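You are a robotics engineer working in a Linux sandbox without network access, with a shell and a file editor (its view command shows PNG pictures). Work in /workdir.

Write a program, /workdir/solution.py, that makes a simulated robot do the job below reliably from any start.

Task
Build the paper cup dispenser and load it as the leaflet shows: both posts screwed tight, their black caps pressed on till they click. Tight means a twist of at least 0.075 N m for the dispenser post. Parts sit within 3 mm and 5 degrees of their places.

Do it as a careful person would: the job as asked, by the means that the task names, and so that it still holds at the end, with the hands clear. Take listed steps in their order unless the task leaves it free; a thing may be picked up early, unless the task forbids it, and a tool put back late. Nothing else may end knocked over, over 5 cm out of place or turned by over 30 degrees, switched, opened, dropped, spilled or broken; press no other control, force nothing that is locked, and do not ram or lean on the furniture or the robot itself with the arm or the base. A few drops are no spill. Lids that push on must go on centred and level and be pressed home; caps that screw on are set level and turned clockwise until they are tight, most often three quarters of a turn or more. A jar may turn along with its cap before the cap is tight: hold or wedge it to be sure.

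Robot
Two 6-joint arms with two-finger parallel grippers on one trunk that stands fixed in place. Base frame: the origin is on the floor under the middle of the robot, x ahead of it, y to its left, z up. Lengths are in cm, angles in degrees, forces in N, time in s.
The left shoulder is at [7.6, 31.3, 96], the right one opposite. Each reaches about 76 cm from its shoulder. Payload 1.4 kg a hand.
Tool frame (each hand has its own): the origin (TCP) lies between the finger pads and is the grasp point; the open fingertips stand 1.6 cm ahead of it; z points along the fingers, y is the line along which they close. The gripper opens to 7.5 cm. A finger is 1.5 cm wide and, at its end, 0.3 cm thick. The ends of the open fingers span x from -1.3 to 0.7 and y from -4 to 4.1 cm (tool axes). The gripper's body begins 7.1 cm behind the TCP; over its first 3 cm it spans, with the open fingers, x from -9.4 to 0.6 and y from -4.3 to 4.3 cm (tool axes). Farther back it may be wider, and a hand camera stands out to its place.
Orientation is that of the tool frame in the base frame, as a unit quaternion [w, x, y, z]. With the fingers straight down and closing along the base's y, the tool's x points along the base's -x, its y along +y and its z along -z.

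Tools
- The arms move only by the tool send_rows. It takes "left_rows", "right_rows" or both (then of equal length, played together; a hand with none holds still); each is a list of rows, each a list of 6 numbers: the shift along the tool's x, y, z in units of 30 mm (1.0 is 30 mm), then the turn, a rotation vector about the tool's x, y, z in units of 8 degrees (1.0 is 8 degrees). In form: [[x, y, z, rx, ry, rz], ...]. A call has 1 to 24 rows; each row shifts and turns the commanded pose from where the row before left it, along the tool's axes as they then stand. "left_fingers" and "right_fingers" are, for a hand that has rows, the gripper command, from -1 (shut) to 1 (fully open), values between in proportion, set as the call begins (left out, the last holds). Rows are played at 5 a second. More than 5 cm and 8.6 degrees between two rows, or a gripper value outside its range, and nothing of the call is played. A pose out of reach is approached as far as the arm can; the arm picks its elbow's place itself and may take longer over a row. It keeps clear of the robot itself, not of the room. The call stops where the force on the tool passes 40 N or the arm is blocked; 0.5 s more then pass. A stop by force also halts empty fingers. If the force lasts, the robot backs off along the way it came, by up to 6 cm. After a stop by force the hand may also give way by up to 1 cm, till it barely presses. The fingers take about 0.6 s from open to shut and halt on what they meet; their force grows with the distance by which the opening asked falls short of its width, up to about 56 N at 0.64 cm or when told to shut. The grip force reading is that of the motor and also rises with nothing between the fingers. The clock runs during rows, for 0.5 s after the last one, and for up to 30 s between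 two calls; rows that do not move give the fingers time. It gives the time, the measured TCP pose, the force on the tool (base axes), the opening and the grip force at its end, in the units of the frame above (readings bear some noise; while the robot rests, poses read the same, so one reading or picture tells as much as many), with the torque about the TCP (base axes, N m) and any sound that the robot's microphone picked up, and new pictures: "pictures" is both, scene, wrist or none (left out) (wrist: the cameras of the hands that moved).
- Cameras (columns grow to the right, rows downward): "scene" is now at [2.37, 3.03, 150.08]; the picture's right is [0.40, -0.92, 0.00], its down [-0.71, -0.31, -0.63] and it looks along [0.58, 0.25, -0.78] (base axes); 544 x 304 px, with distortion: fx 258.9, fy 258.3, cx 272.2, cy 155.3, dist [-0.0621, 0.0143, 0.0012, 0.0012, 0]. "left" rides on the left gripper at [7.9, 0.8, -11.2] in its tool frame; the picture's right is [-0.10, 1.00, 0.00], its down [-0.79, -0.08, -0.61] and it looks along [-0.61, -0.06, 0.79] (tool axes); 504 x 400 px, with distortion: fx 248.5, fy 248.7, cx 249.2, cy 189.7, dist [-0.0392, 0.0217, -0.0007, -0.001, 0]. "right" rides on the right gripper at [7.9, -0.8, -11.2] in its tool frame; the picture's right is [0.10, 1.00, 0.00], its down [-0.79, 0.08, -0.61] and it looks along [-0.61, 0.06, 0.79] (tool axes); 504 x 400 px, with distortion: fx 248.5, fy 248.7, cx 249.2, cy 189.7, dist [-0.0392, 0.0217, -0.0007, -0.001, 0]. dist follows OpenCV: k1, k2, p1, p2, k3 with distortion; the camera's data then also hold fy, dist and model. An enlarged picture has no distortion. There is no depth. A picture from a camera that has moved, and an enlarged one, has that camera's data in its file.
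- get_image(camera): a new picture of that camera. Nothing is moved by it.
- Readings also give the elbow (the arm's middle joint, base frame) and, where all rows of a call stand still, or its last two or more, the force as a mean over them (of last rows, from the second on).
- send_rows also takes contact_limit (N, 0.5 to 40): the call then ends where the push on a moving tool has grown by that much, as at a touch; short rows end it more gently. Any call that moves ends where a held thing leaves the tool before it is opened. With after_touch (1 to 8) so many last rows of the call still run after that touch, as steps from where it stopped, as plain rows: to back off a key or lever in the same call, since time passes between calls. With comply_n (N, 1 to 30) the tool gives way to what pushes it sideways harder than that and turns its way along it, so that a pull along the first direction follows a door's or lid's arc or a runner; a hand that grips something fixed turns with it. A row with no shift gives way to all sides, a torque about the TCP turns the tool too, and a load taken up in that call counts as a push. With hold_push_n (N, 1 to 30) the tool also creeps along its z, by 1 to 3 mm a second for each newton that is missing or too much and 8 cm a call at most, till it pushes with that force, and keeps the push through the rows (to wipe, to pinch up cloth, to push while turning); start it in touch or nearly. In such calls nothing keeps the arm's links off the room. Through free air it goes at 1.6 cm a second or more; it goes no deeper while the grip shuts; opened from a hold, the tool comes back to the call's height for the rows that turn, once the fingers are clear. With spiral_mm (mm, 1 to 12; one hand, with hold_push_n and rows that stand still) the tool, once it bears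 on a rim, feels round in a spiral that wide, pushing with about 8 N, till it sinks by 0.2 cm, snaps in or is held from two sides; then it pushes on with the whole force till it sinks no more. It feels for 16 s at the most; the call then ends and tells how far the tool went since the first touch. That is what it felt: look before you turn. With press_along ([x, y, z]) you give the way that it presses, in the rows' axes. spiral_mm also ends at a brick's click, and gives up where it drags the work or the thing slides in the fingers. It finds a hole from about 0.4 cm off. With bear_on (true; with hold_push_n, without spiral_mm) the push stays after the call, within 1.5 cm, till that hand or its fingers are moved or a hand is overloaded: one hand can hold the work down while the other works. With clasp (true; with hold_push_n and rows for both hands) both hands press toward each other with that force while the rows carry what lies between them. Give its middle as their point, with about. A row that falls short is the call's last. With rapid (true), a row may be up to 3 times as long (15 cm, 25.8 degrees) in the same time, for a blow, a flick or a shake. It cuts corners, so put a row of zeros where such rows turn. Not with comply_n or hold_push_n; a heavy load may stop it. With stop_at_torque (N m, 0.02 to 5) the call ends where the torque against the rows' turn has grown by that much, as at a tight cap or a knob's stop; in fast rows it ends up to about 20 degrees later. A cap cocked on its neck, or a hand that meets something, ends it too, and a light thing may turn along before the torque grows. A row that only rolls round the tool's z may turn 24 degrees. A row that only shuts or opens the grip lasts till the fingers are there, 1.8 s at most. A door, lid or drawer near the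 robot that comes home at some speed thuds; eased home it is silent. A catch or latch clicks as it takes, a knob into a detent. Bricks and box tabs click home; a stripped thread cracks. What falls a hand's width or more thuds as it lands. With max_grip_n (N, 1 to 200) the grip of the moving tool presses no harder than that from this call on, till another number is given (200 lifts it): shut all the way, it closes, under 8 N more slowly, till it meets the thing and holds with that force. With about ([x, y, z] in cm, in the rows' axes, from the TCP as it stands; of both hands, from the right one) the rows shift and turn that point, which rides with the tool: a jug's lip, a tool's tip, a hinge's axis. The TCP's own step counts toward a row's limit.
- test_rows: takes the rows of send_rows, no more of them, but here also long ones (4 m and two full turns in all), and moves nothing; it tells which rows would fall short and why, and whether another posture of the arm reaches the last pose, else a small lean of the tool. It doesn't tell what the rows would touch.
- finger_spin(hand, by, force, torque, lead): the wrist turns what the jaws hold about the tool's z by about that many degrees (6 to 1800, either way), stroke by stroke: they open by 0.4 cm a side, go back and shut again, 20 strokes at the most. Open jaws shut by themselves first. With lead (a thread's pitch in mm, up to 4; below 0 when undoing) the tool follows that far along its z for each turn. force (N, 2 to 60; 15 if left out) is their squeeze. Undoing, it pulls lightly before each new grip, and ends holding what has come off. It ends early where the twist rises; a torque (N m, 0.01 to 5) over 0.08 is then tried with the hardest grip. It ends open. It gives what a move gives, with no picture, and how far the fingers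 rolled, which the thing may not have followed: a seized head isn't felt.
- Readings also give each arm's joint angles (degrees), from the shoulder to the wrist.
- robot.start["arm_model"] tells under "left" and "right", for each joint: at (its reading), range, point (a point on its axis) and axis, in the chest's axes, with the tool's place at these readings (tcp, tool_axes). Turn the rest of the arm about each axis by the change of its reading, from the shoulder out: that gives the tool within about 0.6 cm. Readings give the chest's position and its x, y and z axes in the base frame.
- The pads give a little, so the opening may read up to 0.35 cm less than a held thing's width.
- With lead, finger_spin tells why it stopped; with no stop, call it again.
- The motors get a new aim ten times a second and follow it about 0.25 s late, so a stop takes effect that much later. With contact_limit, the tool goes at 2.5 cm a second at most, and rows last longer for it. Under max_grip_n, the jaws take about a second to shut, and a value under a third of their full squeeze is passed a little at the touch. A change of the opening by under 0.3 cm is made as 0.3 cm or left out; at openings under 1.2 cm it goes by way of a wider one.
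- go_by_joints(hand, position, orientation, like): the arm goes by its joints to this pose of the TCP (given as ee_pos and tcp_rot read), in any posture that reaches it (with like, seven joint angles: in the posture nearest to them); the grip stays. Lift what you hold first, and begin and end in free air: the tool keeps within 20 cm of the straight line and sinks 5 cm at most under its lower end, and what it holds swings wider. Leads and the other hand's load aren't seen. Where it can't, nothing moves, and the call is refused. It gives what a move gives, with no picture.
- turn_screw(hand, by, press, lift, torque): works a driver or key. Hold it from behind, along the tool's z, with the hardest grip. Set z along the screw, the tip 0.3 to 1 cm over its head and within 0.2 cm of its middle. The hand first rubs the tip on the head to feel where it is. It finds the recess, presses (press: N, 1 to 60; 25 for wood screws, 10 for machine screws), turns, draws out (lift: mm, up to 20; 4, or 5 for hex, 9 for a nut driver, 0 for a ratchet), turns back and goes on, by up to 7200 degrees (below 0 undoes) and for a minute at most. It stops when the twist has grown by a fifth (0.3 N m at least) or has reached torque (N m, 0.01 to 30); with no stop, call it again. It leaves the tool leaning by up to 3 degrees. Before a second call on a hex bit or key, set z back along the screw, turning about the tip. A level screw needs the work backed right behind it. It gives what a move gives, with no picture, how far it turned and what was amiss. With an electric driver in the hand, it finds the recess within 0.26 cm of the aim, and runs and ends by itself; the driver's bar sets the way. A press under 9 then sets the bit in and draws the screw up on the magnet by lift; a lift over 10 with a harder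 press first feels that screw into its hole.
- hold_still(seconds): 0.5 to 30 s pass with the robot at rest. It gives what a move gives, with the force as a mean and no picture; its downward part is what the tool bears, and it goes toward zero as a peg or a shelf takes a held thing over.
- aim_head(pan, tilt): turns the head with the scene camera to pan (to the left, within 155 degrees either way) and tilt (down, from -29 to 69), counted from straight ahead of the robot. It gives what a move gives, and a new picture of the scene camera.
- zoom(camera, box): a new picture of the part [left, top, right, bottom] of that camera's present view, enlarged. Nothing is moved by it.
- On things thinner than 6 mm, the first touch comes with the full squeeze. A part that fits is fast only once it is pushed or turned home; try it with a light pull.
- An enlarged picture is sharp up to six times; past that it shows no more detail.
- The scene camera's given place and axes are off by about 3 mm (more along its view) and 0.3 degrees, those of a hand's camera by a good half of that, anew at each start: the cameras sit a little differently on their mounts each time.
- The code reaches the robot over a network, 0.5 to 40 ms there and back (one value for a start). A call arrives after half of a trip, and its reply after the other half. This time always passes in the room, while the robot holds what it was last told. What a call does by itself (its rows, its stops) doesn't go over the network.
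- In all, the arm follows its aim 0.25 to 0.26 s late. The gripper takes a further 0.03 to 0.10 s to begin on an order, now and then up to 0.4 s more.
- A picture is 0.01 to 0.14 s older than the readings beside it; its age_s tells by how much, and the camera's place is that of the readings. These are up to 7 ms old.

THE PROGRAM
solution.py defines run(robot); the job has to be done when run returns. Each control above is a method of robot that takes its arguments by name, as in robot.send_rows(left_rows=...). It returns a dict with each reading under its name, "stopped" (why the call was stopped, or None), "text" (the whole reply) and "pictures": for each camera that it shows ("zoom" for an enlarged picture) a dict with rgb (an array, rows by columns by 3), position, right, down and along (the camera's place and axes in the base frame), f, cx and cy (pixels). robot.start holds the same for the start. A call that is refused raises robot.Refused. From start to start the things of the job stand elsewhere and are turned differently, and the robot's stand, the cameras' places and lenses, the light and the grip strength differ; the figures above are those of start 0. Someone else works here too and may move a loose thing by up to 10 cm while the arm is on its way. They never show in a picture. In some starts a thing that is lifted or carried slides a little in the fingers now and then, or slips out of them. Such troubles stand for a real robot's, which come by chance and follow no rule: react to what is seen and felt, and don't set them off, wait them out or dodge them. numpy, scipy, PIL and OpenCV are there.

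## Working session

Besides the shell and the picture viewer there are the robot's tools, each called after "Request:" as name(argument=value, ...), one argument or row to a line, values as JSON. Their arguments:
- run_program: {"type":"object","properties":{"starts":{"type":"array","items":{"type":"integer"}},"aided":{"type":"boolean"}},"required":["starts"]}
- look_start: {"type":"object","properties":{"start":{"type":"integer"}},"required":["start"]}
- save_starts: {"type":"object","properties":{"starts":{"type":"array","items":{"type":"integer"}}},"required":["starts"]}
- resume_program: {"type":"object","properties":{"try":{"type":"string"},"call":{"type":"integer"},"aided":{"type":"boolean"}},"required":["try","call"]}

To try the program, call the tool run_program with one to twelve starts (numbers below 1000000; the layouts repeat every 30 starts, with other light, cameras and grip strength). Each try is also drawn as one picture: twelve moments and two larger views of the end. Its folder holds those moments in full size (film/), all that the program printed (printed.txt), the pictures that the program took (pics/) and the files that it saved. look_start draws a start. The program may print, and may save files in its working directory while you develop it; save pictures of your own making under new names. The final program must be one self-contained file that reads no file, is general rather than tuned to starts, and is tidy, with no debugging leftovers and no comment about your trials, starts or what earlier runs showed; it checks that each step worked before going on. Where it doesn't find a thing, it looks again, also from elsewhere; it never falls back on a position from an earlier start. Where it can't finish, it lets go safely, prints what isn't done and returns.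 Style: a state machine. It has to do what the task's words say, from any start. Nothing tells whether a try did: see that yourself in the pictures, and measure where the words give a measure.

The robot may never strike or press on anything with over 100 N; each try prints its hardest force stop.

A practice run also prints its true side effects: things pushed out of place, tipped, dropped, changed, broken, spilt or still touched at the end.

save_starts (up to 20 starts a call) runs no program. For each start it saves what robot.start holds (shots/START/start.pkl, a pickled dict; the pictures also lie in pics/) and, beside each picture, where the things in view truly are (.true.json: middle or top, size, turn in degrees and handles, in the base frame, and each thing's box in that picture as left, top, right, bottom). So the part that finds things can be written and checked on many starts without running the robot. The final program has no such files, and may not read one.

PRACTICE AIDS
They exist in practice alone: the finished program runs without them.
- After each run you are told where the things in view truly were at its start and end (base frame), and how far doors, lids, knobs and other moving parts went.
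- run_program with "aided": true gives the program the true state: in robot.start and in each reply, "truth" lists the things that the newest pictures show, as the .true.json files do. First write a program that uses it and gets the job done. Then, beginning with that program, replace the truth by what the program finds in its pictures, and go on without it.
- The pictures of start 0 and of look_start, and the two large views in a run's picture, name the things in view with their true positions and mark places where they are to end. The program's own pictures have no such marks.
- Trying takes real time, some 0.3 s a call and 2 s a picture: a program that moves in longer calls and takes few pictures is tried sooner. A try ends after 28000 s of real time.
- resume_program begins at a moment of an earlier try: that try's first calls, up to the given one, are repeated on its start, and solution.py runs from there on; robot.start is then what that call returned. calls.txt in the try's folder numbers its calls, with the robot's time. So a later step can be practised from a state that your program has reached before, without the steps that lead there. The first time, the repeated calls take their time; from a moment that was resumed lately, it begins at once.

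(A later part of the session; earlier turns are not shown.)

```bash
cd /workdir && cat src/40_kinematics.py src/45_arm.py
```

```text
# ---------------------------------------------------------------- arm kinematics
# Joints, alike for both arms: swivel, shoulder, elbow, wrist pitch, wrist yaw, roll.
# All functions take single values or stacks of them.

ARM_BASE = {'left': vec(6, 30, 96), 'right': vec(6, -30, 96)}
SHOULDER_OUT, UPPER_ARM, FOREARM, WRIST_LINK, WRIST_TO_TCP = 2.0, 26.4, vec(24.5, 0, 6), 7.4, vec(-4.4, 0, -16.63)
PLAY = 0.2
JOINT_LOW, JOINT_HIGH = vec(-100, -45, 22, -88, -88, -118), vec(100, 118, 165, 88, 88, 118)


def about(axis, angle):
    c, s = np.cos(np.radians(angle)), np.sin(np.radians(angle))
    i, j = (axis + 1) % 3, (axis + 2) % 3
    out = np.zeros(np.shape(angle) + (3, 3))
    out[..., axis, axis], out[..., i, i], out[..., j, j], out[..., i, j], out[..., j, i] = 1, c, c, -s, s
    return out


def linkage(side, q):
    """The tool's pose, and a point and the direction of each joint's axis."""
    swivel = about(2, q[..., 0])
    pitch = swivel @ about(1, q[..., 1] + q[..., 2] + q[..., 3] - 180)
    rolled = pitch @ about(0, q[..., 4]) @ about(2, q[..., 5])
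    shoulder = ARM_BASE[side] + SHOULDER_OUT * swivel[..., 0]
    elbow = shoulder + UPPER_ARM * (swivel @ about(1, q[..., 1]))[..., 2]
    wrist = elbow + swivel @ about(1, q[..., 1] + q[..., 2] - 90) @ FOREARM
    cross = wrist - WRIST_LINK * pitch[..., 2]
    tool = np.zeros(q.shape[:-1] + (4, 4))
    tool[..., :3, :3], tool[..., :3, 3], tool[..., 3, 3] = rolled @ FINGERS_DOWN, cross + rolled @ WRIST_TO_TCP, 1
    points = np.stack([0 * cross + ARM_BASE[side], shoulder, elbow, wrist, cross, cross], -2)
    axes = np.stack([swivel[..., 2]] + 3 * [swivel[..., 1]] + [pitch[..., 0], rolled[..., 2]], -2)
    return tool, points, axes


def forward(side, q):
    return linkage(side, q)[0]


def joints_for(side, tool):
    """Joint angles for a tool pose. Out of reach, the elbow's angle is far under its limit."""
    rolled = tool[..., :3, :3] @ FINGERS_DOWN
    cross = tool[..., :3, 3] - rolled @ WRIST_TO_TCP - ARM_BASE[side]
    swivel = np.degrees(np.arctan2(cross[..., 1], cross[..., 0]))
    local = about(2, -swivel) @ rolled
    yaw = -np.degrees(np.arcsin(np.clip(local[..., 1, 2], -1, 1)))
    pitch = np.arctan2(local[..., 0, 2], local[..., 2, 2])
    roll = np.degrees(np.arctan2(local[..., 1, 0], local[..., 1, 1]))
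    out = np.hypot(cross[..., 0], cross[..., 1]) - SHOULDER_OUT + WRIST_LINK * np.sin(pitch)
    up = cross[..., 2] + WRIST_LINK * np.cos(pitch)
    length = norm(FOREARM)
    cosine = (out ** 2 + up ** 2 - UPPER_ARM ** 2 - length ** 2) / (2 * UPPER_ARM * length)
    bend = np.arccos(np.clip(cosine, -1, 1))
    shoulder = np.degrees(np.arctan2(out, up) - np.arctan2(length * np.sin(bend), UPPER_ARM + length * np.cos(bend)))
    elbow = np.degrees(bend + math.atan2(FOREARM[2], FOREARM[0]))
    wrist = np.degrees(pitch) + 180 - shoulder - elbow
    return np.stack([swivel, shoulder, elbow - 100 * np.maximum(cosine - 1, 0), wrist, yaw, roll], -1)


def joint_room(q):
    """Degrees from the nearest joint limit."""
    return np.minimum(q - JOINT_LOW, JOINT_HIGH - q).min(-1)


def screws(tool, points, axes):
    """Steps of the tool, in its own axes, for a degree of turn about each of some lines."""
    return np.c_[np.radians(np.cross(axes, tool[:3, 3] - points)) @ tool[:3, :3], axes @ tool[:3, :3]].T


PALM = [box((-9.4, 0.7), (-4.3, 4.3), (-10.1, -6.5)), box((-7.6, -1.2), (-3.2, 3.2), (-20, -10))]


class Hand(Body):
    """A hand, which truly is some way from where the motors say.

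    Its terms in the filter are joint offsets, sag under gravity, shifts of base and tool, the joints'
    play, and a remainder that holds only near the present posture.
    """
    LOCAL = vec(0.09, 0.09, 0.09, 0.2, 0.2, 0.2)
    SPREAD = np.r_[0.5, 1.0, 1.0, 2.0, 2.0, 1.2, 0.15, 0.15, 1.2, 1.2, 0.3, 0.3, 0.3, 0.5, 0.5, 0.5,
                   0.1, 0.1, 0.1, 0.3, 0.3, 0.3, 0.08, 0.05, 0.05, 0.05, 0.08, 0.08, LOCAL]

    def __init__(self, side, belief):
        super().__init__(side + ' hand', pose(), PALM)
        self.side, self.belief, self.terms = side, belief, np.zeros(len(self.SPREAD))
        self.q, self.play = None, np.zeros(6)
        self.terms[22] = -0.17
        belief.reset(self, self.SPREAD)

    def basis(self, q=None, play=None):
        tool, points, axes = linkage(self.side, self.q if q is None else q)
        joints = screws(tool, points, axes)
        masses = np.vstack([points[2], points[3], apply(tool, (-4.4, 0, -12))])
        load = [np.cross(axes[j], (masses[first:] - points[j]).sum(0))[2] * 0.09
                for j, first in ((1, 0), (2, 1), (3, 2), (4, 2))]
        shifts = np.vstack([tool[:3, :3].T, np.zeros((3, 3))])
        tilts = screws(tool, np.tile(points[0], (3, 1)), np.eye(3))
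        play = self.play if play is None else play
        return np.hstack([joints, joints[:, 1:5] * load, shifts, tilts, np.eye(6), joints * play, np.eye(6)])

    def correct(self, change):
        self.terms = self.terms + change
        self.local = forward(self.side, self.q) @ twist(self.basis() @ self.terms)

    def follow(self, q):
        """Takes in new joint readings. The local remainder fades as the joints move."""
        if self.q is not None and np.abs(q - self.q).max() > 0.12:
            self.play = np.clip(self.play + (q - self.q) / PLAY, -1, 1)
            kept = math.exp(-norm(q - self.q) / 40)
            factors = np.r_[np.ones(len(self.terms) - 6), np.full(6, kept)]
            self.terms = self.terms * factors
            self.belief.scale(self, factors)
            self.belief.loosen(self, (factors < 1) * self.SPREAD * math.sqrt(max(1 - kept ** 2, 0.06)))
        self.q = q
        self.correct(0)

    def joints(self, target):
        """The joint readings at which the hand truly has this pose."""
        q, play = joints_for(self.side, target), self.play
        for _ in range(2):
            q = joints_for(self.side, target @ inverse(twist(self.basis(q, play) @ self.terms)))
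            play = np.clip(self.play + (q - self.q) / PLAY, -1, 1)
        return q
# ---------------------------------------------------------------- the arms

FULL_OPENING = 7.5
JOINT_SIGN = {'left': vec(-1, 1, 1, 1, 1, 1), 'right': vec(1, 1, 1, 1, -1, -1)}
FRICTION = vec(0.19, 0.62, 0.35, 0.2, 0.3, 0.3)  # degrees by which a moving joint trails its aim
SCATTER = vec(0.035, 0.14, 0.25, 0.09, 0.11, 0.13)
REVERSAL = vec(1.1, 1.7, 1.3, 0.8, 1.1, 1.3)  # how many times its friction a joint takes up when it turns back
STIFFNESS = np.radians(vec(80, 75, 75, 10, 10, 10))  # N m for a degree
CLOSE = vec(0.04, 0.04, 0.25, 0.9, 0.9, 0.9)  # slack in place and in turn, along and about the base's axes
LEVER = np.radians(vec(42, 45, 35, 24, 17, 10))  # how far a degree of each joint moves the hand
CAMERA_MOUNT = {side: pose((7.9, 0.8 * sign, -11.27), turn_y(-37.6) @ turn_x(3.45 * sign) @ turn_z(90 + 4.45 * sign))
                for side, sign in (('left', 1), ('right', -1))}


FINGER = np.array([(1.6, 0, 0.17), (-1.2, -2.8, 0.66), (-4.5, -8.3, 2.0), (-6.3, -9, 2.6), (-7.3, -9, 2.3)])  # z, least x, thickness


def finger_shape(sign):
    sections = [[(x, sign * y, z) for x in (back, 0.7) for y in (0, thickness)] for z, back, thickness in FINGER]
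    return [Hull(sections[0] + sections[1]), Hull(sum(sections[1:], []))]


def finger_balls():
    balls = []
    for z in (1.6, 1.1, 0.6, 0, -0.6, -1.2, -1.9, -2.7, -3.6, -4.5, -5.4, -6.3):
        back, thickness = (np.interp(-z, -FINGER[:, 0], FINGER[:, k]) for k in (1, 2))
        count = 2 + int((0.7 - back) / (0.7 if z > -2 else 1.0))
        balls += [(x, y, z, 0) for x in np.linspace(back, 0.7, count) for y in (0, thickness)]
    return np.array(balls)


def hand_balls(sign):
    """Spheres, with some margin, round the palm, the gripper's motor, the camera and its bar."""
    palm = [(x, y, -7.2, 0.85) for x in np.linspace(-8.9, 0.2, 9) for y in np.linspace(-3.8, 3.8, 8)]
    rim = [(x, y, z, r) for x, y, z, r in np.add(palm, (0, 0, -1.1, 0)) if abs(y) > 3.7 or abs(x + 4.35) > 4.5]
    motor = [(-4.4, 0, z, 3.4) for z in np.arange(-10.5, -21, -2)]
    bar = [(x, sign * 0.06 * (x + 4.4), -12.3, 0.85) for x in np.arange(-1, 8, 0.9)]
    return np.array(palm + rim + motor + bar + [(8.9, sign * y, -12.1, 1.8) for y in (0.2, 1.4)])


def limb_balls(side, q):
    """Spheres round the wrist and the forearm."""
    _, points, axes = linkage(side, q)
    elbow, wrist, cross = points[:, 2], points[:, 3], points[:, 4]
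    balls = [(cross - 4.5 * axes[:, 4], 3.6), (cross - 7.5 * axes[:, 4], 3.8), ((cross + wrist) / 2, 4.5)]
    balls += [(wrist + share * (elbow - wrist), 5.5) for share in np.linspace(0, 1, 6)]
    return np.stack([np.c_[middle, np.full(len(q), radius)] for middle, radius in balls], 1)


FINGER_BALLS = finger_balls()


class Arm:
    """One arm. Poses given to it and read from it are true ones, as far as they are known."""

    def __init__(self, link, side):
        self.link, self.side = link, side
        self.hand = Hand(side, link.belief)
        self.camera = Body(side + ' camera', CAMERA_MOUNT[side].copy(), parent=self.hand)
        link.belief.reset(self.camera, (0.15, 0.15, 0.2, 0.2, 0.2, 0.2))
        self.fingers = [Body('finger', pose(), finger_shape(sign), self.hand) for sign in (-1, 1)]
        self.hand_balls = hand_balls(JOINT_SIGN[side][4])
        self.body = Body(side + ' arm', pose())
        self.aim, self.lead, self.bias = None, np.zeros(6), np.zeros(6)
        self.held = None

    @property
    def pose(self):
        return self.hand.local

    @property
    def q(self):
        return self.hand.q

    def take_readings(self, reply):
        self.opening, self.force = reply[self.side + '_gripper_width'], vec(*reply[self.side + '_wrist_force'])
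        self.squeeze = reply[self.side + '_grasp_force']
        q = (vec(*reply[self.side + '_joint angles'])[[0, 1, 3, 4, 5, 6]] - (0, 0, 0, 0, 90, 0)) * JOINT_SIGN[self.side]
        tool, points, axes = linkage(self.side, q)
        shifts = tool[:3, :3] @ screws(tool, points, axes)[:3]
        miss = reply[self.side + '_ee_pos'] - tool[:3, 3]
        self.hand.follow(q + shifts.T @ np.linalg.solve(shifts @ shifts.T + 0.01 * np.eye(3), miss))
        if self.aim is None:
            self.forget_aim()
        for finger, sign in zip(self.fingers, (-1, 1)):
            finger.local = pose((0, sign * self.opening / 2, 0))
        balls = self.balls(joints_for(self.side, self.pose[None]), self.opening)[0]
        self.body.shape = [Balls(balls[balls[:, 3] > 1]), Balls(np.maximum(balls[balls[:, 3] <= 1][::3], (-np.inf,) * 3 + (0.9,)))]

    def balls(self, q, opening, load=None):
        """Spheres round the arm and its load at each of some postures."""
        finger = FINGER_BALLS + (0, opening / 2, 0, 0)
        local = [finger, finger * (1, -1, 1, 1), self.hand_balls]
        if load is not None:
            local.append(np.c_[load, np.full(len(load), 0.1)])
        local, tool = np.vstack(local), forward(self.side, q)
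        middles = local[:, :3] @ tool[:, :3, :3].transpose(0, 2, 1) + tool[:, None, :3, 3]
        radii = np.broadcast_to(local[:, 3:], middles.shape[:2] + (1,))
        return np.concatenate([np.concatenate([middles, radii], -1), limb_balls(self.side, q)], 1)

    def command(self, aims, opening=None, wait=0, **options):
        """Sends the motors' aim through a list of joint angles, after some rows of waiting for the fingers."""
        rows, last = [], forward(self.side, self.aim)
        for goal in forward(self.side, np.array(aims)):
            count = math.ceil(max(np.divide(gap(last, goal), (4.9, 8.4)).max(), 1e-6))
            for target in [blend(last, goal, (k + 1) / count) for k in range(count)]:
                rows.append((untwist(inverse(last) @ target) / (3, 3, 3, 8, 8, 8)).round(6).tolist())
                last = target
        self.aim = aims[-1]
        rows = [[0, 0, 0, 0, 0, 0.02 * (-1) ** k] for k in range(wait)] + rows
        if opening is not None:
            options[self.side + '_fingers'] = float(np.clip(2 * opening / FULL_OPENING - 1, -1, 1))
        for first in range(0, len(rows), 24):
            reply = self.link.call('send_rows', **{self.side + '_rows': rows[first:first + 24]}, **options)
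            if reply['stopped']:
                self.forget_aim()
                break
        return reply

    def forget_aim(self):
        self.aim, self.lead = self.q, np.zeros(6)

    def run(self, path, free=True, **options):
        """Moves through a list of joint angles, leading each joint by its friction."""
        before, aims = self.q, []
        for q in path:
            moving = np.abs(q - before) > 0.03
            self.lead = np.where(moving, np.sign(q - before) * FRICTION, self.lead)
            aims.append(q + self.bias + self.lead)
            before = q
        reply = self.command(aims, **options)
        if free and not reply['stopped']:
            miss = path[-1] - self.q
            self.bias = self.bias + miss - 0.4 * np.clip(miss, -0.6, 0.6)
            drift = self.bias - 0.75 * np.clip(self.bias, -0.8, 0.8)
            self.aim, self.bias = self.aim - drift, self.bias - drift
        return reply

    def line(self, target, step=3.5, turn_step=7.5, **options):
        """Moves the hand straight to a pose."""
        count = math.ceil(max(np.divide(gap(self.pose, target), (step, turn_step)).max(), 1e-6))
        return self.run([self.hand.joints(blend(self.pose, target, (k + 1) / count)) for k in range(count)], **options)

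    def best_nudge(self, target, point, slack):
        """The joint steps that promise most, given that every joint that moves adds some scatter."""
        tool, points, axes = linkage(self.side, self.q)
        here = apply(self.pose, point)
        effect = np.c_[np.radians(np.cross(axes, here - points)), axes].T / slack[:, None]
        miss = np.r_[apply(target, point) - here, rotvec(target[:3, :3] @ self.pose[:3, :3].T)] / slack
        best, least = None, miss @ miss
        for chosen in itertools.product((False, True), repeat=6):
            if any(chosen):
                columns = effect[:, list(chosen)]
                steps = np.linalg.solve(columns.T @ columns + 0.3 * np.eye(sum(chosen)), columns.T @ miss)
                cost = norm(miss - columns @ steps) ** 2 + norm(columns * SCATTER[list(chosen)]) ** 2
                if cost < least:
                    best, least = np.zeros(6), cost
                    best[list(chosen)] = steps
        return best, norm(miss)

    def nudge(self, steps):
        moving = steps != 0
        reverse = moving & (np.sign(steps) != np.sign(self.lead))
        self.lead = np.where(moving, np.sign(steps) * FRICTION, self.lead)
        change = 0.85 * steps + reverse * self.lead * REVERSAL
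        self.command([self.aim + change * share for share in (0.7, 1)])

    def settle(self, target, point=(0, 0, 0), slack=CLOSE, tries=8):
        """Nudges the joints until a point of the hand is within some slack of where the target has it."""
        for _ in range(tries):
            steps, miss = self.best_nudge(target, point, slack)
            if steps is None or miss < 1:
                return True
            self.nudge(steps)
            self.bias = np.where(steps != 0, np.clip(self.aim - self.q - self.lead, self.bias - 0.2, self.bias + 0.2), self.bias)
        return False

    def owed(self, point):
        """How far the aim lies under the hand, friction apart. It grows where the hand is held up."""
        here, aimed = forward(self.side, np.array([self.q, self.aim - self.bias - self.lead]))
        return (apply(here, point) - apply(aimed, point))[2]

    def feed(self, target, point, slack=None, push=0.8):
        """Sinks with a point over its target and tells whether it got there. With a slack, it steers closely on the way."""
        for _ in range(40):
            height, owed = -self.miss(target, point)[2], max(self.owed(point), 0)
            if height < 0.06 or owed > push:
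                break
            steps = None if slack is None else self.best_nudge(raised(target, height - 0.25), point, slack * (1.5, 1.5, 0.3, 1, 1, 1))[0]
            if steps is None:
                stride = min(0.8, height + 0.1, push + 0.4 - owed)
                self.run([self.hand.joints(raised(target, height - owed - share * stride)) for share in (0.5, 1)], free=False)
            else:
                self.nudge(steps)
        return height < 0.06

    def flex(self, force, point):
        """How far the aim has to lead the joints for a point of the hand to push with some force."""
        _, points, axes = linkage(self.side, self.q)
        return np.cross(axes, (apply(self.pose, point) - points) / 100) @ force / STIFFNESS

    def wiggle(self, point, force, twist_too=0.0):
        """Pushes a point of the hand sideways, round and round and ever harder, so that what it holds finds its hole."""
        share = np.linspace(0.15, 1, 22)
        turning = np.linalg.solve(screws(*linkage(self.side, self.q)), np.r_[np.cross(point, self.pose[2, :3]) * math.pi / 180, self.pose[2, :3]])
        aims = [self.aim + s * (self.flex(force * heading(50 * k), point) + twist_too * math.sin(1.3 * k) * turning) for k, s in enumerate(share)]
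        return self.command(aims + [self.aim])

    def press(self, point, force):
        """Pushes straight down with a point of the hand and eases off again."""
        lead = self.flex(-force * UP, point)
        return self.command([self.aim + share * lead for share in (0.2, 0.4, 0.6, 0.8, 0.95, 1, 0.99, 1, 0.6, 0.3, 0)])

    def follow(self, q, room):
        """Moves along a route, the more slowly the less room there is."""
        q = np.vstack([joints_for(self.side, self.pose), q])
        strides = norm(np.diff(q, axis=0) * LEVER, axis=1)
        left = np.cumsum(strides[::-1])[::-1]
        pace = np.minimum(np.clip(1 + 1.6 * ndimage.minimum_filter1d(room, 3), 1, 4.5), 1.2 + 0.6 * left)
        time = np.r_[0, np.cumsum(np.maximum(strides / pace, np.abs(np.diff(q, axis=0)).max(1) / 7.5))]
        moments = np.linspace(0, time[-1], math.ceil(time[-1] + 1e-6) + 1)[1:]
        tools = forward(self.side, np.stack([np.interp(moments, time, joint) for joint in q.T], 1))
        return self.run([self.hand.joints(tool) for tool in tools])

    def miss(self, target, point=(0, 0, 0)):
        return apply(target, point) - apply(self.pose, point)

    def open(self, width, **options):
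        return self.command([self.aim], opening=width, **options)

    def grip(self, force):
        self.open(0, max_grip_n=force)

    @property
    def load(self):
        """Points on the part in hand, in the tool's axes."""
        return None if self.held is None else apply(self.held.local, self.held.kind.skin)


class Link:
    """The robot, with the newest readings handed on to the arms."""

    def __init__(self, robot):
        self.robot, self.belief, self.sounds = robot, Belief(), ''
        self.arms = {side: Arm(self, side) for side in ARM_BASE}
        self.hand_on(robot.start)
        self.lenses = {**robot.start['pictures'], **self.call('aim_head', pan=0, tilt=56)['pictures']}
        self.head = Body('scene camera', camera_pose(self.lenses['scene']))
        self.belief.reset(self.head, (0.3, 0.3, 0.45, 0.3, 0.3, 0.3))

    def call(self, name, **arguments):
        reply = getattr(self.robot, name)(**arguments)
        self.hand_on(reply)
        self.sounds += str(reply.get('heard', ''))
        return reply

    def hand_on(self, reply):
        if 'left_ee_pos' in reply:
            for arm in self.arms.values():
                arm.take_readings(reply)

    def camera(self, name):
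        return self.head if name == 'scene' else self.arms[name].camera

    def blockers(self, name):
        hands = [body for arm in self.arms.values() for body in [arm.hand] + arm.fingers]
        return hands + [arm.body for side, arm in self.arms.items() if side != name]

    def frame(self, name, points, border):
        """The middle and the size of the part of a camera's view that holds some points, and the whole view's size."""
        lens = self.lenses[name]
        full = vec(*lens['rgb'].shape[1::-1])
        if points is None:
            return full / 2, full, full
        local = apply(inverse(self.camera(name).pose), points)
        flat = local[:, :2] / np.maximum(local[:, 2:], 2)
        square = np.minimum((flat ** 2).sum(1, keepdims=True), 2)
        pixels = flat * (1 + lens['dist'][0] * square + lens['dist'][1] * square ** 2) * lens['f'] + (lens['cx'], lens['cy'])
        pixels = np.clip(pixels, 0, full)
        return (pixels.min(0) + pixels.max(0)) / 2, np.ptp(pixels, axis=0) + 2 * border * lens['f'] / max(local[:, 2].mean(), 2), full

    def zoom(self, name, middle, size, full):
        middle = np.clip(middle, size / 2, full - size / 2)
        return self.call('zoom', camera=name, box=np.r_[middle - size / 2, middle + size / 2].tolist())['pictures']['zoom']

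    def picture(self, name, points=None):
        """A picture from a camera: the whole view, or enlarged to some points."""
        middle, span, full = self.frame(name, points, 1.0)
        data = self.zoom(name, middle, full * np.clip((span / full).max(), 1 / 6, 1), full)
        return Picture(data, self.camera(name), self.blockers(name))

    def panorama(self, name, points, columns):
        """A sharp picture of some points, put together from enlarged ones."""
        middle, span, full = self.frame(name, points, 0)
        counts = vec(columns, math.ceil(columns * span[1] / span[0] - 0.1))
        pitch = span / counts
        places = itertools.product(*[np.arange(count) - (count - 1) / 2 for count in counts])
        tiles = [self.zoom(name, middle + place * pitch, np.minimum(pitch + 14, full), full) for place in places]
        return Picture(stitched(tiles), self.camera(name), self.blockers(name))


def stitched(tiles):
    """One picture from some that share their camera's place and axes."""
    f = max(tile['f'] for tile in tiles)
    starts = [-vec(tile['cx'], tile['cy']) * f / tile['f'] for tile in tiles]
    ends = [start + vec(*tile['rgb'].shape[1::-1]) * f / tile['f'] for start, tile in zip(starts, tiles)]
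    low = np.min(starts, 0)
    size, total = (np.max(ends, 0) - low).astype(int), 0
    for start, tile in zip(starts, tiles):
        scale = f / tile['f']
        weight = 1e-3 + np.outer(*[np.minimum(np.bartlett(count) * count / 40, 1) for count in tile['rgb'].shape[:2]]) ** 2
        layers = np.dstack([tile['rgb'] * weight[..., None], weight]).astype(np.float32)
        matrix = np.c_[scale * np.eye(2), start - low + (scale - 1) / 2]
        total = total + cv2.warpAffine(layers, matrix, tuple(size), borderMode=cv2.BORDER_REPLICATE)
    return dict(rgb=np.rint(total[..., :3] / total[..., 3:]).astype(np.uint8), f=f, cx=-low[0], cy=-low[1])


def camera_pose(data):
    u, _, v = np.linalg.svd(np.stack([data['right'], data['down'], data['along']], 1))
    return pose(data['position'], u @ v)
```

```bash
cd /workdir && cat src/70_job.py
```

```text
# ---------------------------------------------------------------- the job

Step = collections.namedtuple('Step', 'kind side text')
STEPS = [Step(POST, 1, 'left post screwed tight'), Step(POST, -1, 'right post screwed tight'),
         Step(BLUE_PLATE, 0, 'blue plate put on'), Step(COLLAR, 0, 'collar put in'), Step(TUBE, 0, 'tube put in'),
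         Step(WHITE_PLATE, 0, 'white plate put on'), Step(CAP, 1, 'left cap pressed on'), Step(CAP, -1, 'right cap pressed on'),
         Step(CUPS, 0, 'cups loaded'), Step(LID, 0, 'lid pressed home')]
TIGHT = 0.11  # N m
STROKE = 120
THREAD = 1440  # degrees from the start of a post's thread to its end
HOVER = 1.8  # height over the first rim at which a part is brought in
PATIENCE = 8  # setbacks in one step

# Poses of the left hand, as place, bearing and tilt; the right one mirrors them.
LOOKOUTS = [((28, 45, 101), -33, 36), ((26, 36, 103), -10, 8), ((36, 50, 103), -65, 25), ((36, 30, 106), 5, 30)]
CALIBRATION = [((32, 30, 96), 0, 10), ((34, 20, 92), -60, 20), ((40, 32, 95), 10, 30)]


def mirrored(arm, place, bearing, tilt):
    sign = np.sign(ARM_BASE[arm.side][1])
    return tool_pose(np.multiply(place, (1, sign, 1)), bearing * sign, tilt)


class Job:
    """The state machine. Each state is a method that returns the next one."""

    def __init__(self, robot):
        self.link = Link(robot)
        self.bench = Bench(self.link)
        self.arms, self.belief, self.foot = self.link.arms, self.link.belief, self.bench.foot
        self.planner = Planner(self.arms, self.bench)
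        self.fitted = []
        self.part = self.plan = self.rim = self.cameras = None
        self.direct = self.on_foot = False
        self.setbacks = self.misses = self.turned = self.yaw = 0

    # ------------------------------------------------------------ helpers

    @property
    def step(self):
        return STEPS[len(self.fitted)]

    @property
    def fitting(self):
        return self.step.kind.fitting

    @property
    def arm(self):
        return self.plan.arm

    @property
    def helper(self):
        return next(arm for arm in self.arms.values() if arm is not self.arm)

    def look(self, *views, expected=()):
        """Takes pictures, each given as a camera and the points to enlarge, and corrects all poses by them."""
        return self.bench.correct(self.bench.pictures(*views), expected)

    def travel(self, arm, goal):
        route = self.planner.route(arm, goal, arm.opening, arm.load)
        if route is None:
            raise Setback('no free way for the %s arm' % arm.side)
        ensure(arm.follow(*route))

    def park(self, arm, lookout=LOOKOUTS[0]):
        goal = mirrored(arm, *lookout)
        if gap(arm.pose, goal)[0] > 3:
            self.travel(arm, goal)
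        if arm.held is None and arm.opening < FULL_OPENING - 0.3:
            arm.open(FULL_OPENING)

    def seat(self, height):
        """The pose in the foot's frame of the present part when it is over its place, at some height."""
        return pose((self.step.side * POST_SPAN, 0, height), turn_z(self.yaw))

    def over(self, height):
        """The pose of the hand at which the part in it is over its place, at some height."""
        return self.foot.pose @ self.seat(height) @ inverse(self.part.local)

    def offset(self):
        """Where the part is: sideways from its place, and up from the foot."""
        return apply(inverse(self.foot.pose), self.part.position) - self.seat(0)[:3, 3]

    def holds(self):
        return -0.6 < self.arm.opening - self.plan.grasp.width < 0.4 and self.arm.opening > 0.08

    def check_hold(self):
        if not self.holds():
            raise Setback('the %s is not in the fingers' % self.part.name)

    def adopt(self, plan):
        self.plan, self.yaw = plan, azimuth((inverse(self.foot.pose) @ plan.place)[:3, 0])

    def goal(self):
        """The poses at which the hand may let go of the present part, and how far it has to come down to them."""
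        place = self.foot.pose @ pose((self.step.side * POST_SPAN, 0, self.fitting.released))
        return [place], self.fitting.rims[0].height + HOVER - self.fitting.released

    # ------------------------------------------------------------ states: finding and planning

    def start(self):
        for arm in self.arms.values():
            arm.line(mirrored(arm, *LOOKOUTS[0]), step=4.5)
        self.search()
        return self.calibrate

    def search(self):
        """Looks for what is missing, from one pair of lookouts after another."""
        for lookout in LOOKOUTS:
            if self.bench.missing:
                for arm in self.arms.values():
                    self.park(arm, lookout)
                self.bench.survey()
        for arm in self.arms.values():
            self.park(arm)

    def calibrate(self):
        for arm in self.arms.values():
            for lookout in CALIBRATION:
                route = self.planner.route(arm, mirrored(arm, *lookout), arm.opening)
                if route and route[1].min() > 1.5:
                    ensure(arm.follow(*route))
                    self.look((arm.side,))
            self.park(arm)
        return self.review

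    def review(self):
        """Clears the view and makes sure that all things are where they are thought to be."""
        for arm in self.arms.values():
            self.park(arm)
        if len(self.fitted) == len(STEPS):
            return None
        self.bench.check()
        if not all(part.located for part in self.bench.parts if part.kind is not LEAFLET):
            self.bench.survey()
        self.search()
        if not self.foot.located:
            raise Setback('the foot is not to be seen')
        return self.redirect if self.part and self.arm.held else self.choose

    def choose(self):
        """Finds the part for the present step and a way to take it to its place, if need be by way of the table."""
        parts = [part for part in self.bench.of(self.step.kind) if part.located and part not in self.fitted]
        parts = [part for part in parts if part.parent is self.foot] or parts
        for part in parts:
            if part.parent is None:
                self.bench.examine(part)
        parts = sorted((part for part in parts if part.located), key=lambda part: -self.step.side * part.position[1])
        for direct, part in itertools.product((True, False), parts):
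            first_leg = functools.partial(self.planner.transfer, part)
            plan = first_leg(*self.goal()) if direct else self.planner.relay(part, *self.goal(), first_leg)
            if plan:
                self.part, self.direct = part, direct
                self.adopt(plan)
                return self.pick
        raise Setback('no way to take the %s to its place' % self.step.kind.name if parts else 'the %s is not to be seen' % self.step.kind.name)

    def redirect(self):
        """Plans anew for the part in hand, as it now sits in the fingers."""
        first_leg = functools.partial(self.planner.delivery, self.arm, self.plan.grasp.width)
        plan = first_leg(*self.goal())
        self.direct = plan is not None
        plan = plan or self.planner.relay(self.part, *self.goal(), first_leg)
        if plan is None:
            raise Setback('no way to put the %s down' % self.part.name)
        self.adopt(plan)
        return self.carry if self.direct else self.set_down

    # ------------------------------------------------------------ states: taking and carrying

    def pick(self):
        arm, part, grasp = self.arm, self.part, self.plan.grasp

        def tool(back):
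            return part.pose @ self.plan.pick @ grasp.tool @ pose((0, 0, -back))

        arm.open(grasp.opening)
        self.travel(arm, tool(4.5))
        self.belief.loosen(part, (0.1, 0.1, 0.1, 0.5, 0.5, 0))
        self.look((arm.side,), (arm.side, part.corners()), expected=[part])
        ensure(arm.line(tool(1.8), step=1.5))
        self.look((arm.side, part.corners()), expected=[part])
        ensure(arm.line(tool(0), step=1))
        arm.settle(tool(0), slack=vec(0.08, 0.08, 0.12, 1.2, 1.2, 1.2), tries=5)
        arm.grip(part.kind.grip)
        self.check_hold()
        self.on_foot = part.parent is self.foot
        part.put(part.pose @ self.plan.pick, arm.hand)
        self.bench.place(part, part.pose, arm.hand, slip_spread(part))
        arm.held = part
        if self.on_foot and part.kind is POST and self.offset()[2] < self.fitting.caught and lean(part.pose) < 5:
            self.adopt(self.plan._replace(place=part.pose))
            return self.screw
        return self.lift

    def lift(self):
        rise = self.fitting.rims[0].height + HOVER - self.offset()[2] if self.on_foot else 3
        ensure(self.arm.line(raised(self.arm.pose, rise), step=1))
        self.check_hold()
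        self.bench.find_in_hand(self.arm)
        self.turned = 0
        return self.redirect if self.direct else self.set_down

    def set_down(self):
        """Puts the part on the table, to take it another way."""
        arm, part, place = self.arm, self.part, self.plan.place
        self.travel(arm, raised(place, 2.5) @ inverse(part.local))
        self.check_hold()
        self.bench.find_in_hand(arm)
        self.look((arm.side,))
        ensure(arm.line(raised(place, 1) @ inverse(part.local), step=1))
        arm.settle(raised(place, 0.6) @ inverse(part.local), part.local[:3, 3], vec(0.3, 0.3, 0.3, 1.5, 1.5, 5), tries=3)
        arm.feed(raised(place, -0.3) @ inverse(part.local), part.local[:3, 3], push=0.5)
        self.let_go()
        self.bench.place(part, part.pose, None, rest_spread(part))
        arm.line(arm.pose @ pose((0, 0, -4.5)), step=1.2)
        self.setbacks += 1
        return self.review

    def carry(self):
        arm, part, helper = self.arm, self.part, self.helper
        self.rim = self.fitting.rims[0]
        self.travel(arm, self.over(self.rim.height + HOVER))
        self.check_hold()
        before = part.local
        self.bench.find_in_hand(arm)
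        self.look((arm.side,), ('scene', self.foot.corners((0, 20))), expected=[self.foot])
        if gap(before, part.local)[1] > 8 or gap(before, part.local)[0] > 1.2:
            return self.redirect
        self.cameras = [arm.side, 'scene']
        self.look_close()
        lookouts = self.planner.lookout(helper, self.zone(), part.position - arm.camera.position)
        route = lookouts and self.planner.route(helper, lookouts[0], FULL_OPENING)
        if route:
            ensure(helper.follow(*route))
            self.look((helper.side,))
            self.cameras = [arm.side, helper.side]
        return self.align

    # ------------------------------------------------------------ states: fitting

    def zone(self):
        return self.part.corners((self.rim.level - 2.5, min(self.part.kind.height, self.rim.level + 3)))

    def look_close(self):
        self.check_hold()
        return self.look(*[(camera, self.zone()) for camera in self.cameras])

    @property
    def tip(self):
        """The point of the part, in the tool's axes, that meets the present rim."""
        return apply(self.part.local, (0, 0, self.rim.level))

    @property
    def slack(self):
        """How closely the part has to be placed and turned."""
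        return vec(self.rim.slack, self.rim.slack, 0.25, 0.9, 0.9, 5.4 if self.part.kind.round else 9 * self.rim.slack)

    def lower(self, height, slack=None, wiggles=(0.8, 1.3, 1.8)):
        """Lowers the part to a height, wiggling it where it is held up, and tells whether it got there."""
        for force in wiggles:
            if self.arm.feed(self.over(height), self.tip, slack):
                return True
            self.arm.wiggle(self.tip, force, 0 if self.part.kind.round else 2 * force)
            self.check_hold()
        return self.arm.feed(self.over(height), self.tip, slack)

    def align(self):
        """Brings the part just over the present rim."""
        if self.rim is self.fitting.rims[0]:
            ensure(self.arm.line(self.over(self.rim.height + 1), step=1))
        else:
            self.lower(self.rim.height + 0.8, 2.5 * self.slack, wiggles=())
        for _ in range(3):
            self.bench.expect_slip(self.part, 0.3)
            self.look_close()
            before = self.offset()
            self.arm.settle(self.over(self.rim.height + 0.35), self.tip, self.slack, tries=6)
            if norm(self.offset() - before) < 0.11 + self.rim.slack:
                break
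        return self.insert

    def insert(self):
        """Takes the part past the present rim."""
        part, rims = self.part, self.fitting.rims
        past = self.fitting.caught if self.rim is rims[-1] else self.rim.height - 0.5
        if self.lower(max(self.rim.height - 0.6, past - 0.1), self.slack):
            self.lower(past - 0.1)
        self.bench.expect_slip(part)
        self.look_close()
        if self.offset()[2] < past + 0.1 and lean(part.pose) < 6 and norm(self.offset()[:2]) < 0.25 + 4 * self.rim.slack:
            self.misses = 0
            if self.rim is not rims[-1]:
                self.rim = rims[rims.index(self.rim) + 1]
                return self.align
            return self.screw if part.kind is POST else self.slide
        self.misses += 1
        if self.misses % 4 == 0:
            raise Setback('the %s does not go in' % part.name)
        ensure(self.arm.line(raised(self.arm.pose, self.rim.height + 1.2 - self.offset()[2]), step=1))
        self.bench.find_in_hand(self.arm)
        return self.align

    def slide(self):
        """Takes the part as far down to its seat as the hand can go."""
        arm, part, fitting = self.arm, self.part, self.fitting
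        heights = np.arange(self.offset()[2], fitting.seat - 0.3, -0.2)
        if len(heights):
            q = joints_for(arm.side, np.array([self.over(height) for height in heights]))
            free = (joint_room(q) > 3) & (self.planner.room(arm, q, release_opening(self.plan.grasp), skip=[part]) > 0.3)
            lowest = min(heights[max(np.argmin(np.r_[free, False]) - 1, 0)], fitting.released)
            self.lower(max(lowest, fitting.seat + 0.4))
            self.lower(lowest, wiggles=())
        return self.press if part.kind in (CAP, LID) else self.release

    def press(self):
        """Presses the lid home, or a cap until it clicks."""
        for force in (10, 15, 20, 24) if self.part.kind is CAP else (15,):
            if not self.clicked():
                self.arm.press(self.tip, force)
        return self.release

    def clicked(self):
        return self.part.kind is CAP and ('snap' in self.link.sounds or 'click' in self.link.sounds)

    def screw(self):
        """Turns the post, stroke by stroke, until two strokes in a row end at the full twist."""
        arm, post = self.arm, self.part
        self.park(self.helper)
        tools, at, first, last = self.planner.strokes(arm, post, self.over(1.5), STROKE)
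        self.mount(1.5)

        def sweep(start, end, rise, **options):
            picks = np.linspace(start, end, 2 + abs(start - end) // 2).round().astype(int)[1:]
            return arm.run([arm.hand.joints(raised(tools[k], rise)) for k in picks], **options)

        stops = 0
        for stroke in range(60):
            if stroke:
                sweep(at, first, 0.1, opening=2.8, wait=2)
                arm.settle(tools[first], slack=vec(0.25, 0.25, 0.6, 2, 2, 2), tries=2)
                at = first
            reply = sweep(at, last, -0.3, free=False, opening=0, wait=4, max_grip_n=post.kind.grip, stop_at_torque=TIGHT)
            self.check_hold()
            before, at = at, int(np.argmin([gap(tool, arm.pose)[1] for tool in tools]))
            self.turned += gap(tools[before], tools[at])[1]
            stops = stops + 1 if 'torque' in (reply['stopped'] or '') else 0
            if stops >= (2 if self.turned > THREAD - 150 else 6):
                return self.release
            if self.turned > THREAD + 500:
                break
        self.turned = 0
        raise Setback('the post does not get tight')

    def mount(self, height):
        """Takes the part to be at its place on the foot, at some height."""
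        spread = np.diag((0.04, 0.04, 0.04, 0.3, 0.3, 0 if self.part.kind.round else 0.4))
        self.bench.place(self.part, self.foot.pose @ self.seat(height), self.foot, spread)
        self.arm.held = None

    def let_go(self):
        self.arm.open(release_opening(self.plan.grasp))
        self.arm.held = None

    def release(self):
        self.let_go()
        self.mount(self.fitting.seat)
        self.arm.line(self.arm.pose @ pose((0, 0, -4.5)), step=1.2)
        return self.inspect

    def inspect(self):
        """Sees whether the part sits as it should."""
        part, seat = self.part, self.seat(self.fitting.seat)
        self.belief.loosen(self.foot, (0.05, 0.05, 0, 0, 0, 0.4))
        if not self.bench.find_on_foot(part, seat, CAMERAS):
            raise Setback('the %s is not at its place' % part.name)
        distance = norm((self.offset() - seat[2, 3] * UP) * (1, 1, 0.8))
        tilt = angle_between(part.pose[:3, 2], self.foot.pose[:3, 2])
        if distance > 0.3 or tilt > 4 or (part.kind is CAP and not self.clicked()):
            raise Setback('the %s does not sit right' % part.name)
        self.mount(self.fitting.seat)
        self.fitted.append(part)
        self.part, self.link.sounds = None, ''
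        self.setbacks = self.misses = self.turned = 0
        return self.review

    # ------------------------------------------------------------ states: setbacks

    def after(self, trouble):
        """The state that follows a setback."""
        print('Setback: %s.' % trouble)
        self.setbacks += 1
        return self.recover if self.setbacks <= PATIENCE else self.give_up if self.setbacks <= PATIENCE + 2 else None

    def recover(self):
        """Gets the hands out of the way, with the part if it is still held."""
        if self.part:
            arm, part = self.arm, self.part
            at_place = norm(self.offset()[:2]) < 2 and self.offset()[2] < self.fitting.rims[0].height + HOVER + 1
            if arm.held and self.holds():
                if at_place:
                    arm.line(raised(arm.pose, self.fitting.rims[0].height + HOVER - self.offset()[2]), step=1)
                self.bench.find_in_hand(arm)
            else:
                dropped = arm.held is not None
                if dropped:
                    part.put(part.pose)
                    part.located, arm.held = False, None
                if arm.opening < release_opening(self.plan.grasp) - 0.3:
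                    self.let_go()
                if part.parent is not None and not part.located:
                    part.put(part.pose)
                if dropped and at_place:
                    self.park(arm)
                    if not self.bench.find_on_foot(part, self.seat(self.fitting.seat), CAMERAS):
                        part.put(part.pose)
        return self.review

    def give_up(self):
        """Puts down what is held and draws the hands back."""
        if self.part and self.arm.held and self.holds():
            plans = (self.planner.delivery(self.arm, self.plan.grasp.width, [place], 2.5) for place in self.planner.stopovers(self.part))
            plan = next(filter(None, itertools.islice(plans, 200)), None)
            if plan:
                self.plan = plan
                self.set_down()
        for arm in self.arms.values():
            self.park(arm)
        return None


def ensure(reply):
    if reply['stopped']:
        raise Setback('a move was ' + reply['stopped'].split(';')[0])


def run(robot):
    job = Job(robot)
    state = job.start
    while state:
        try:
            state = state()
        except (Setback, robot.Refused) as trouble:
            state = job.after(trouble)
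    undone = [step.text for step in STEPS[len(job.fitted):]]
    print('Not done: %s.' % ', '.join(undone) if undone else 'The dispenser is built and loaded.')
```

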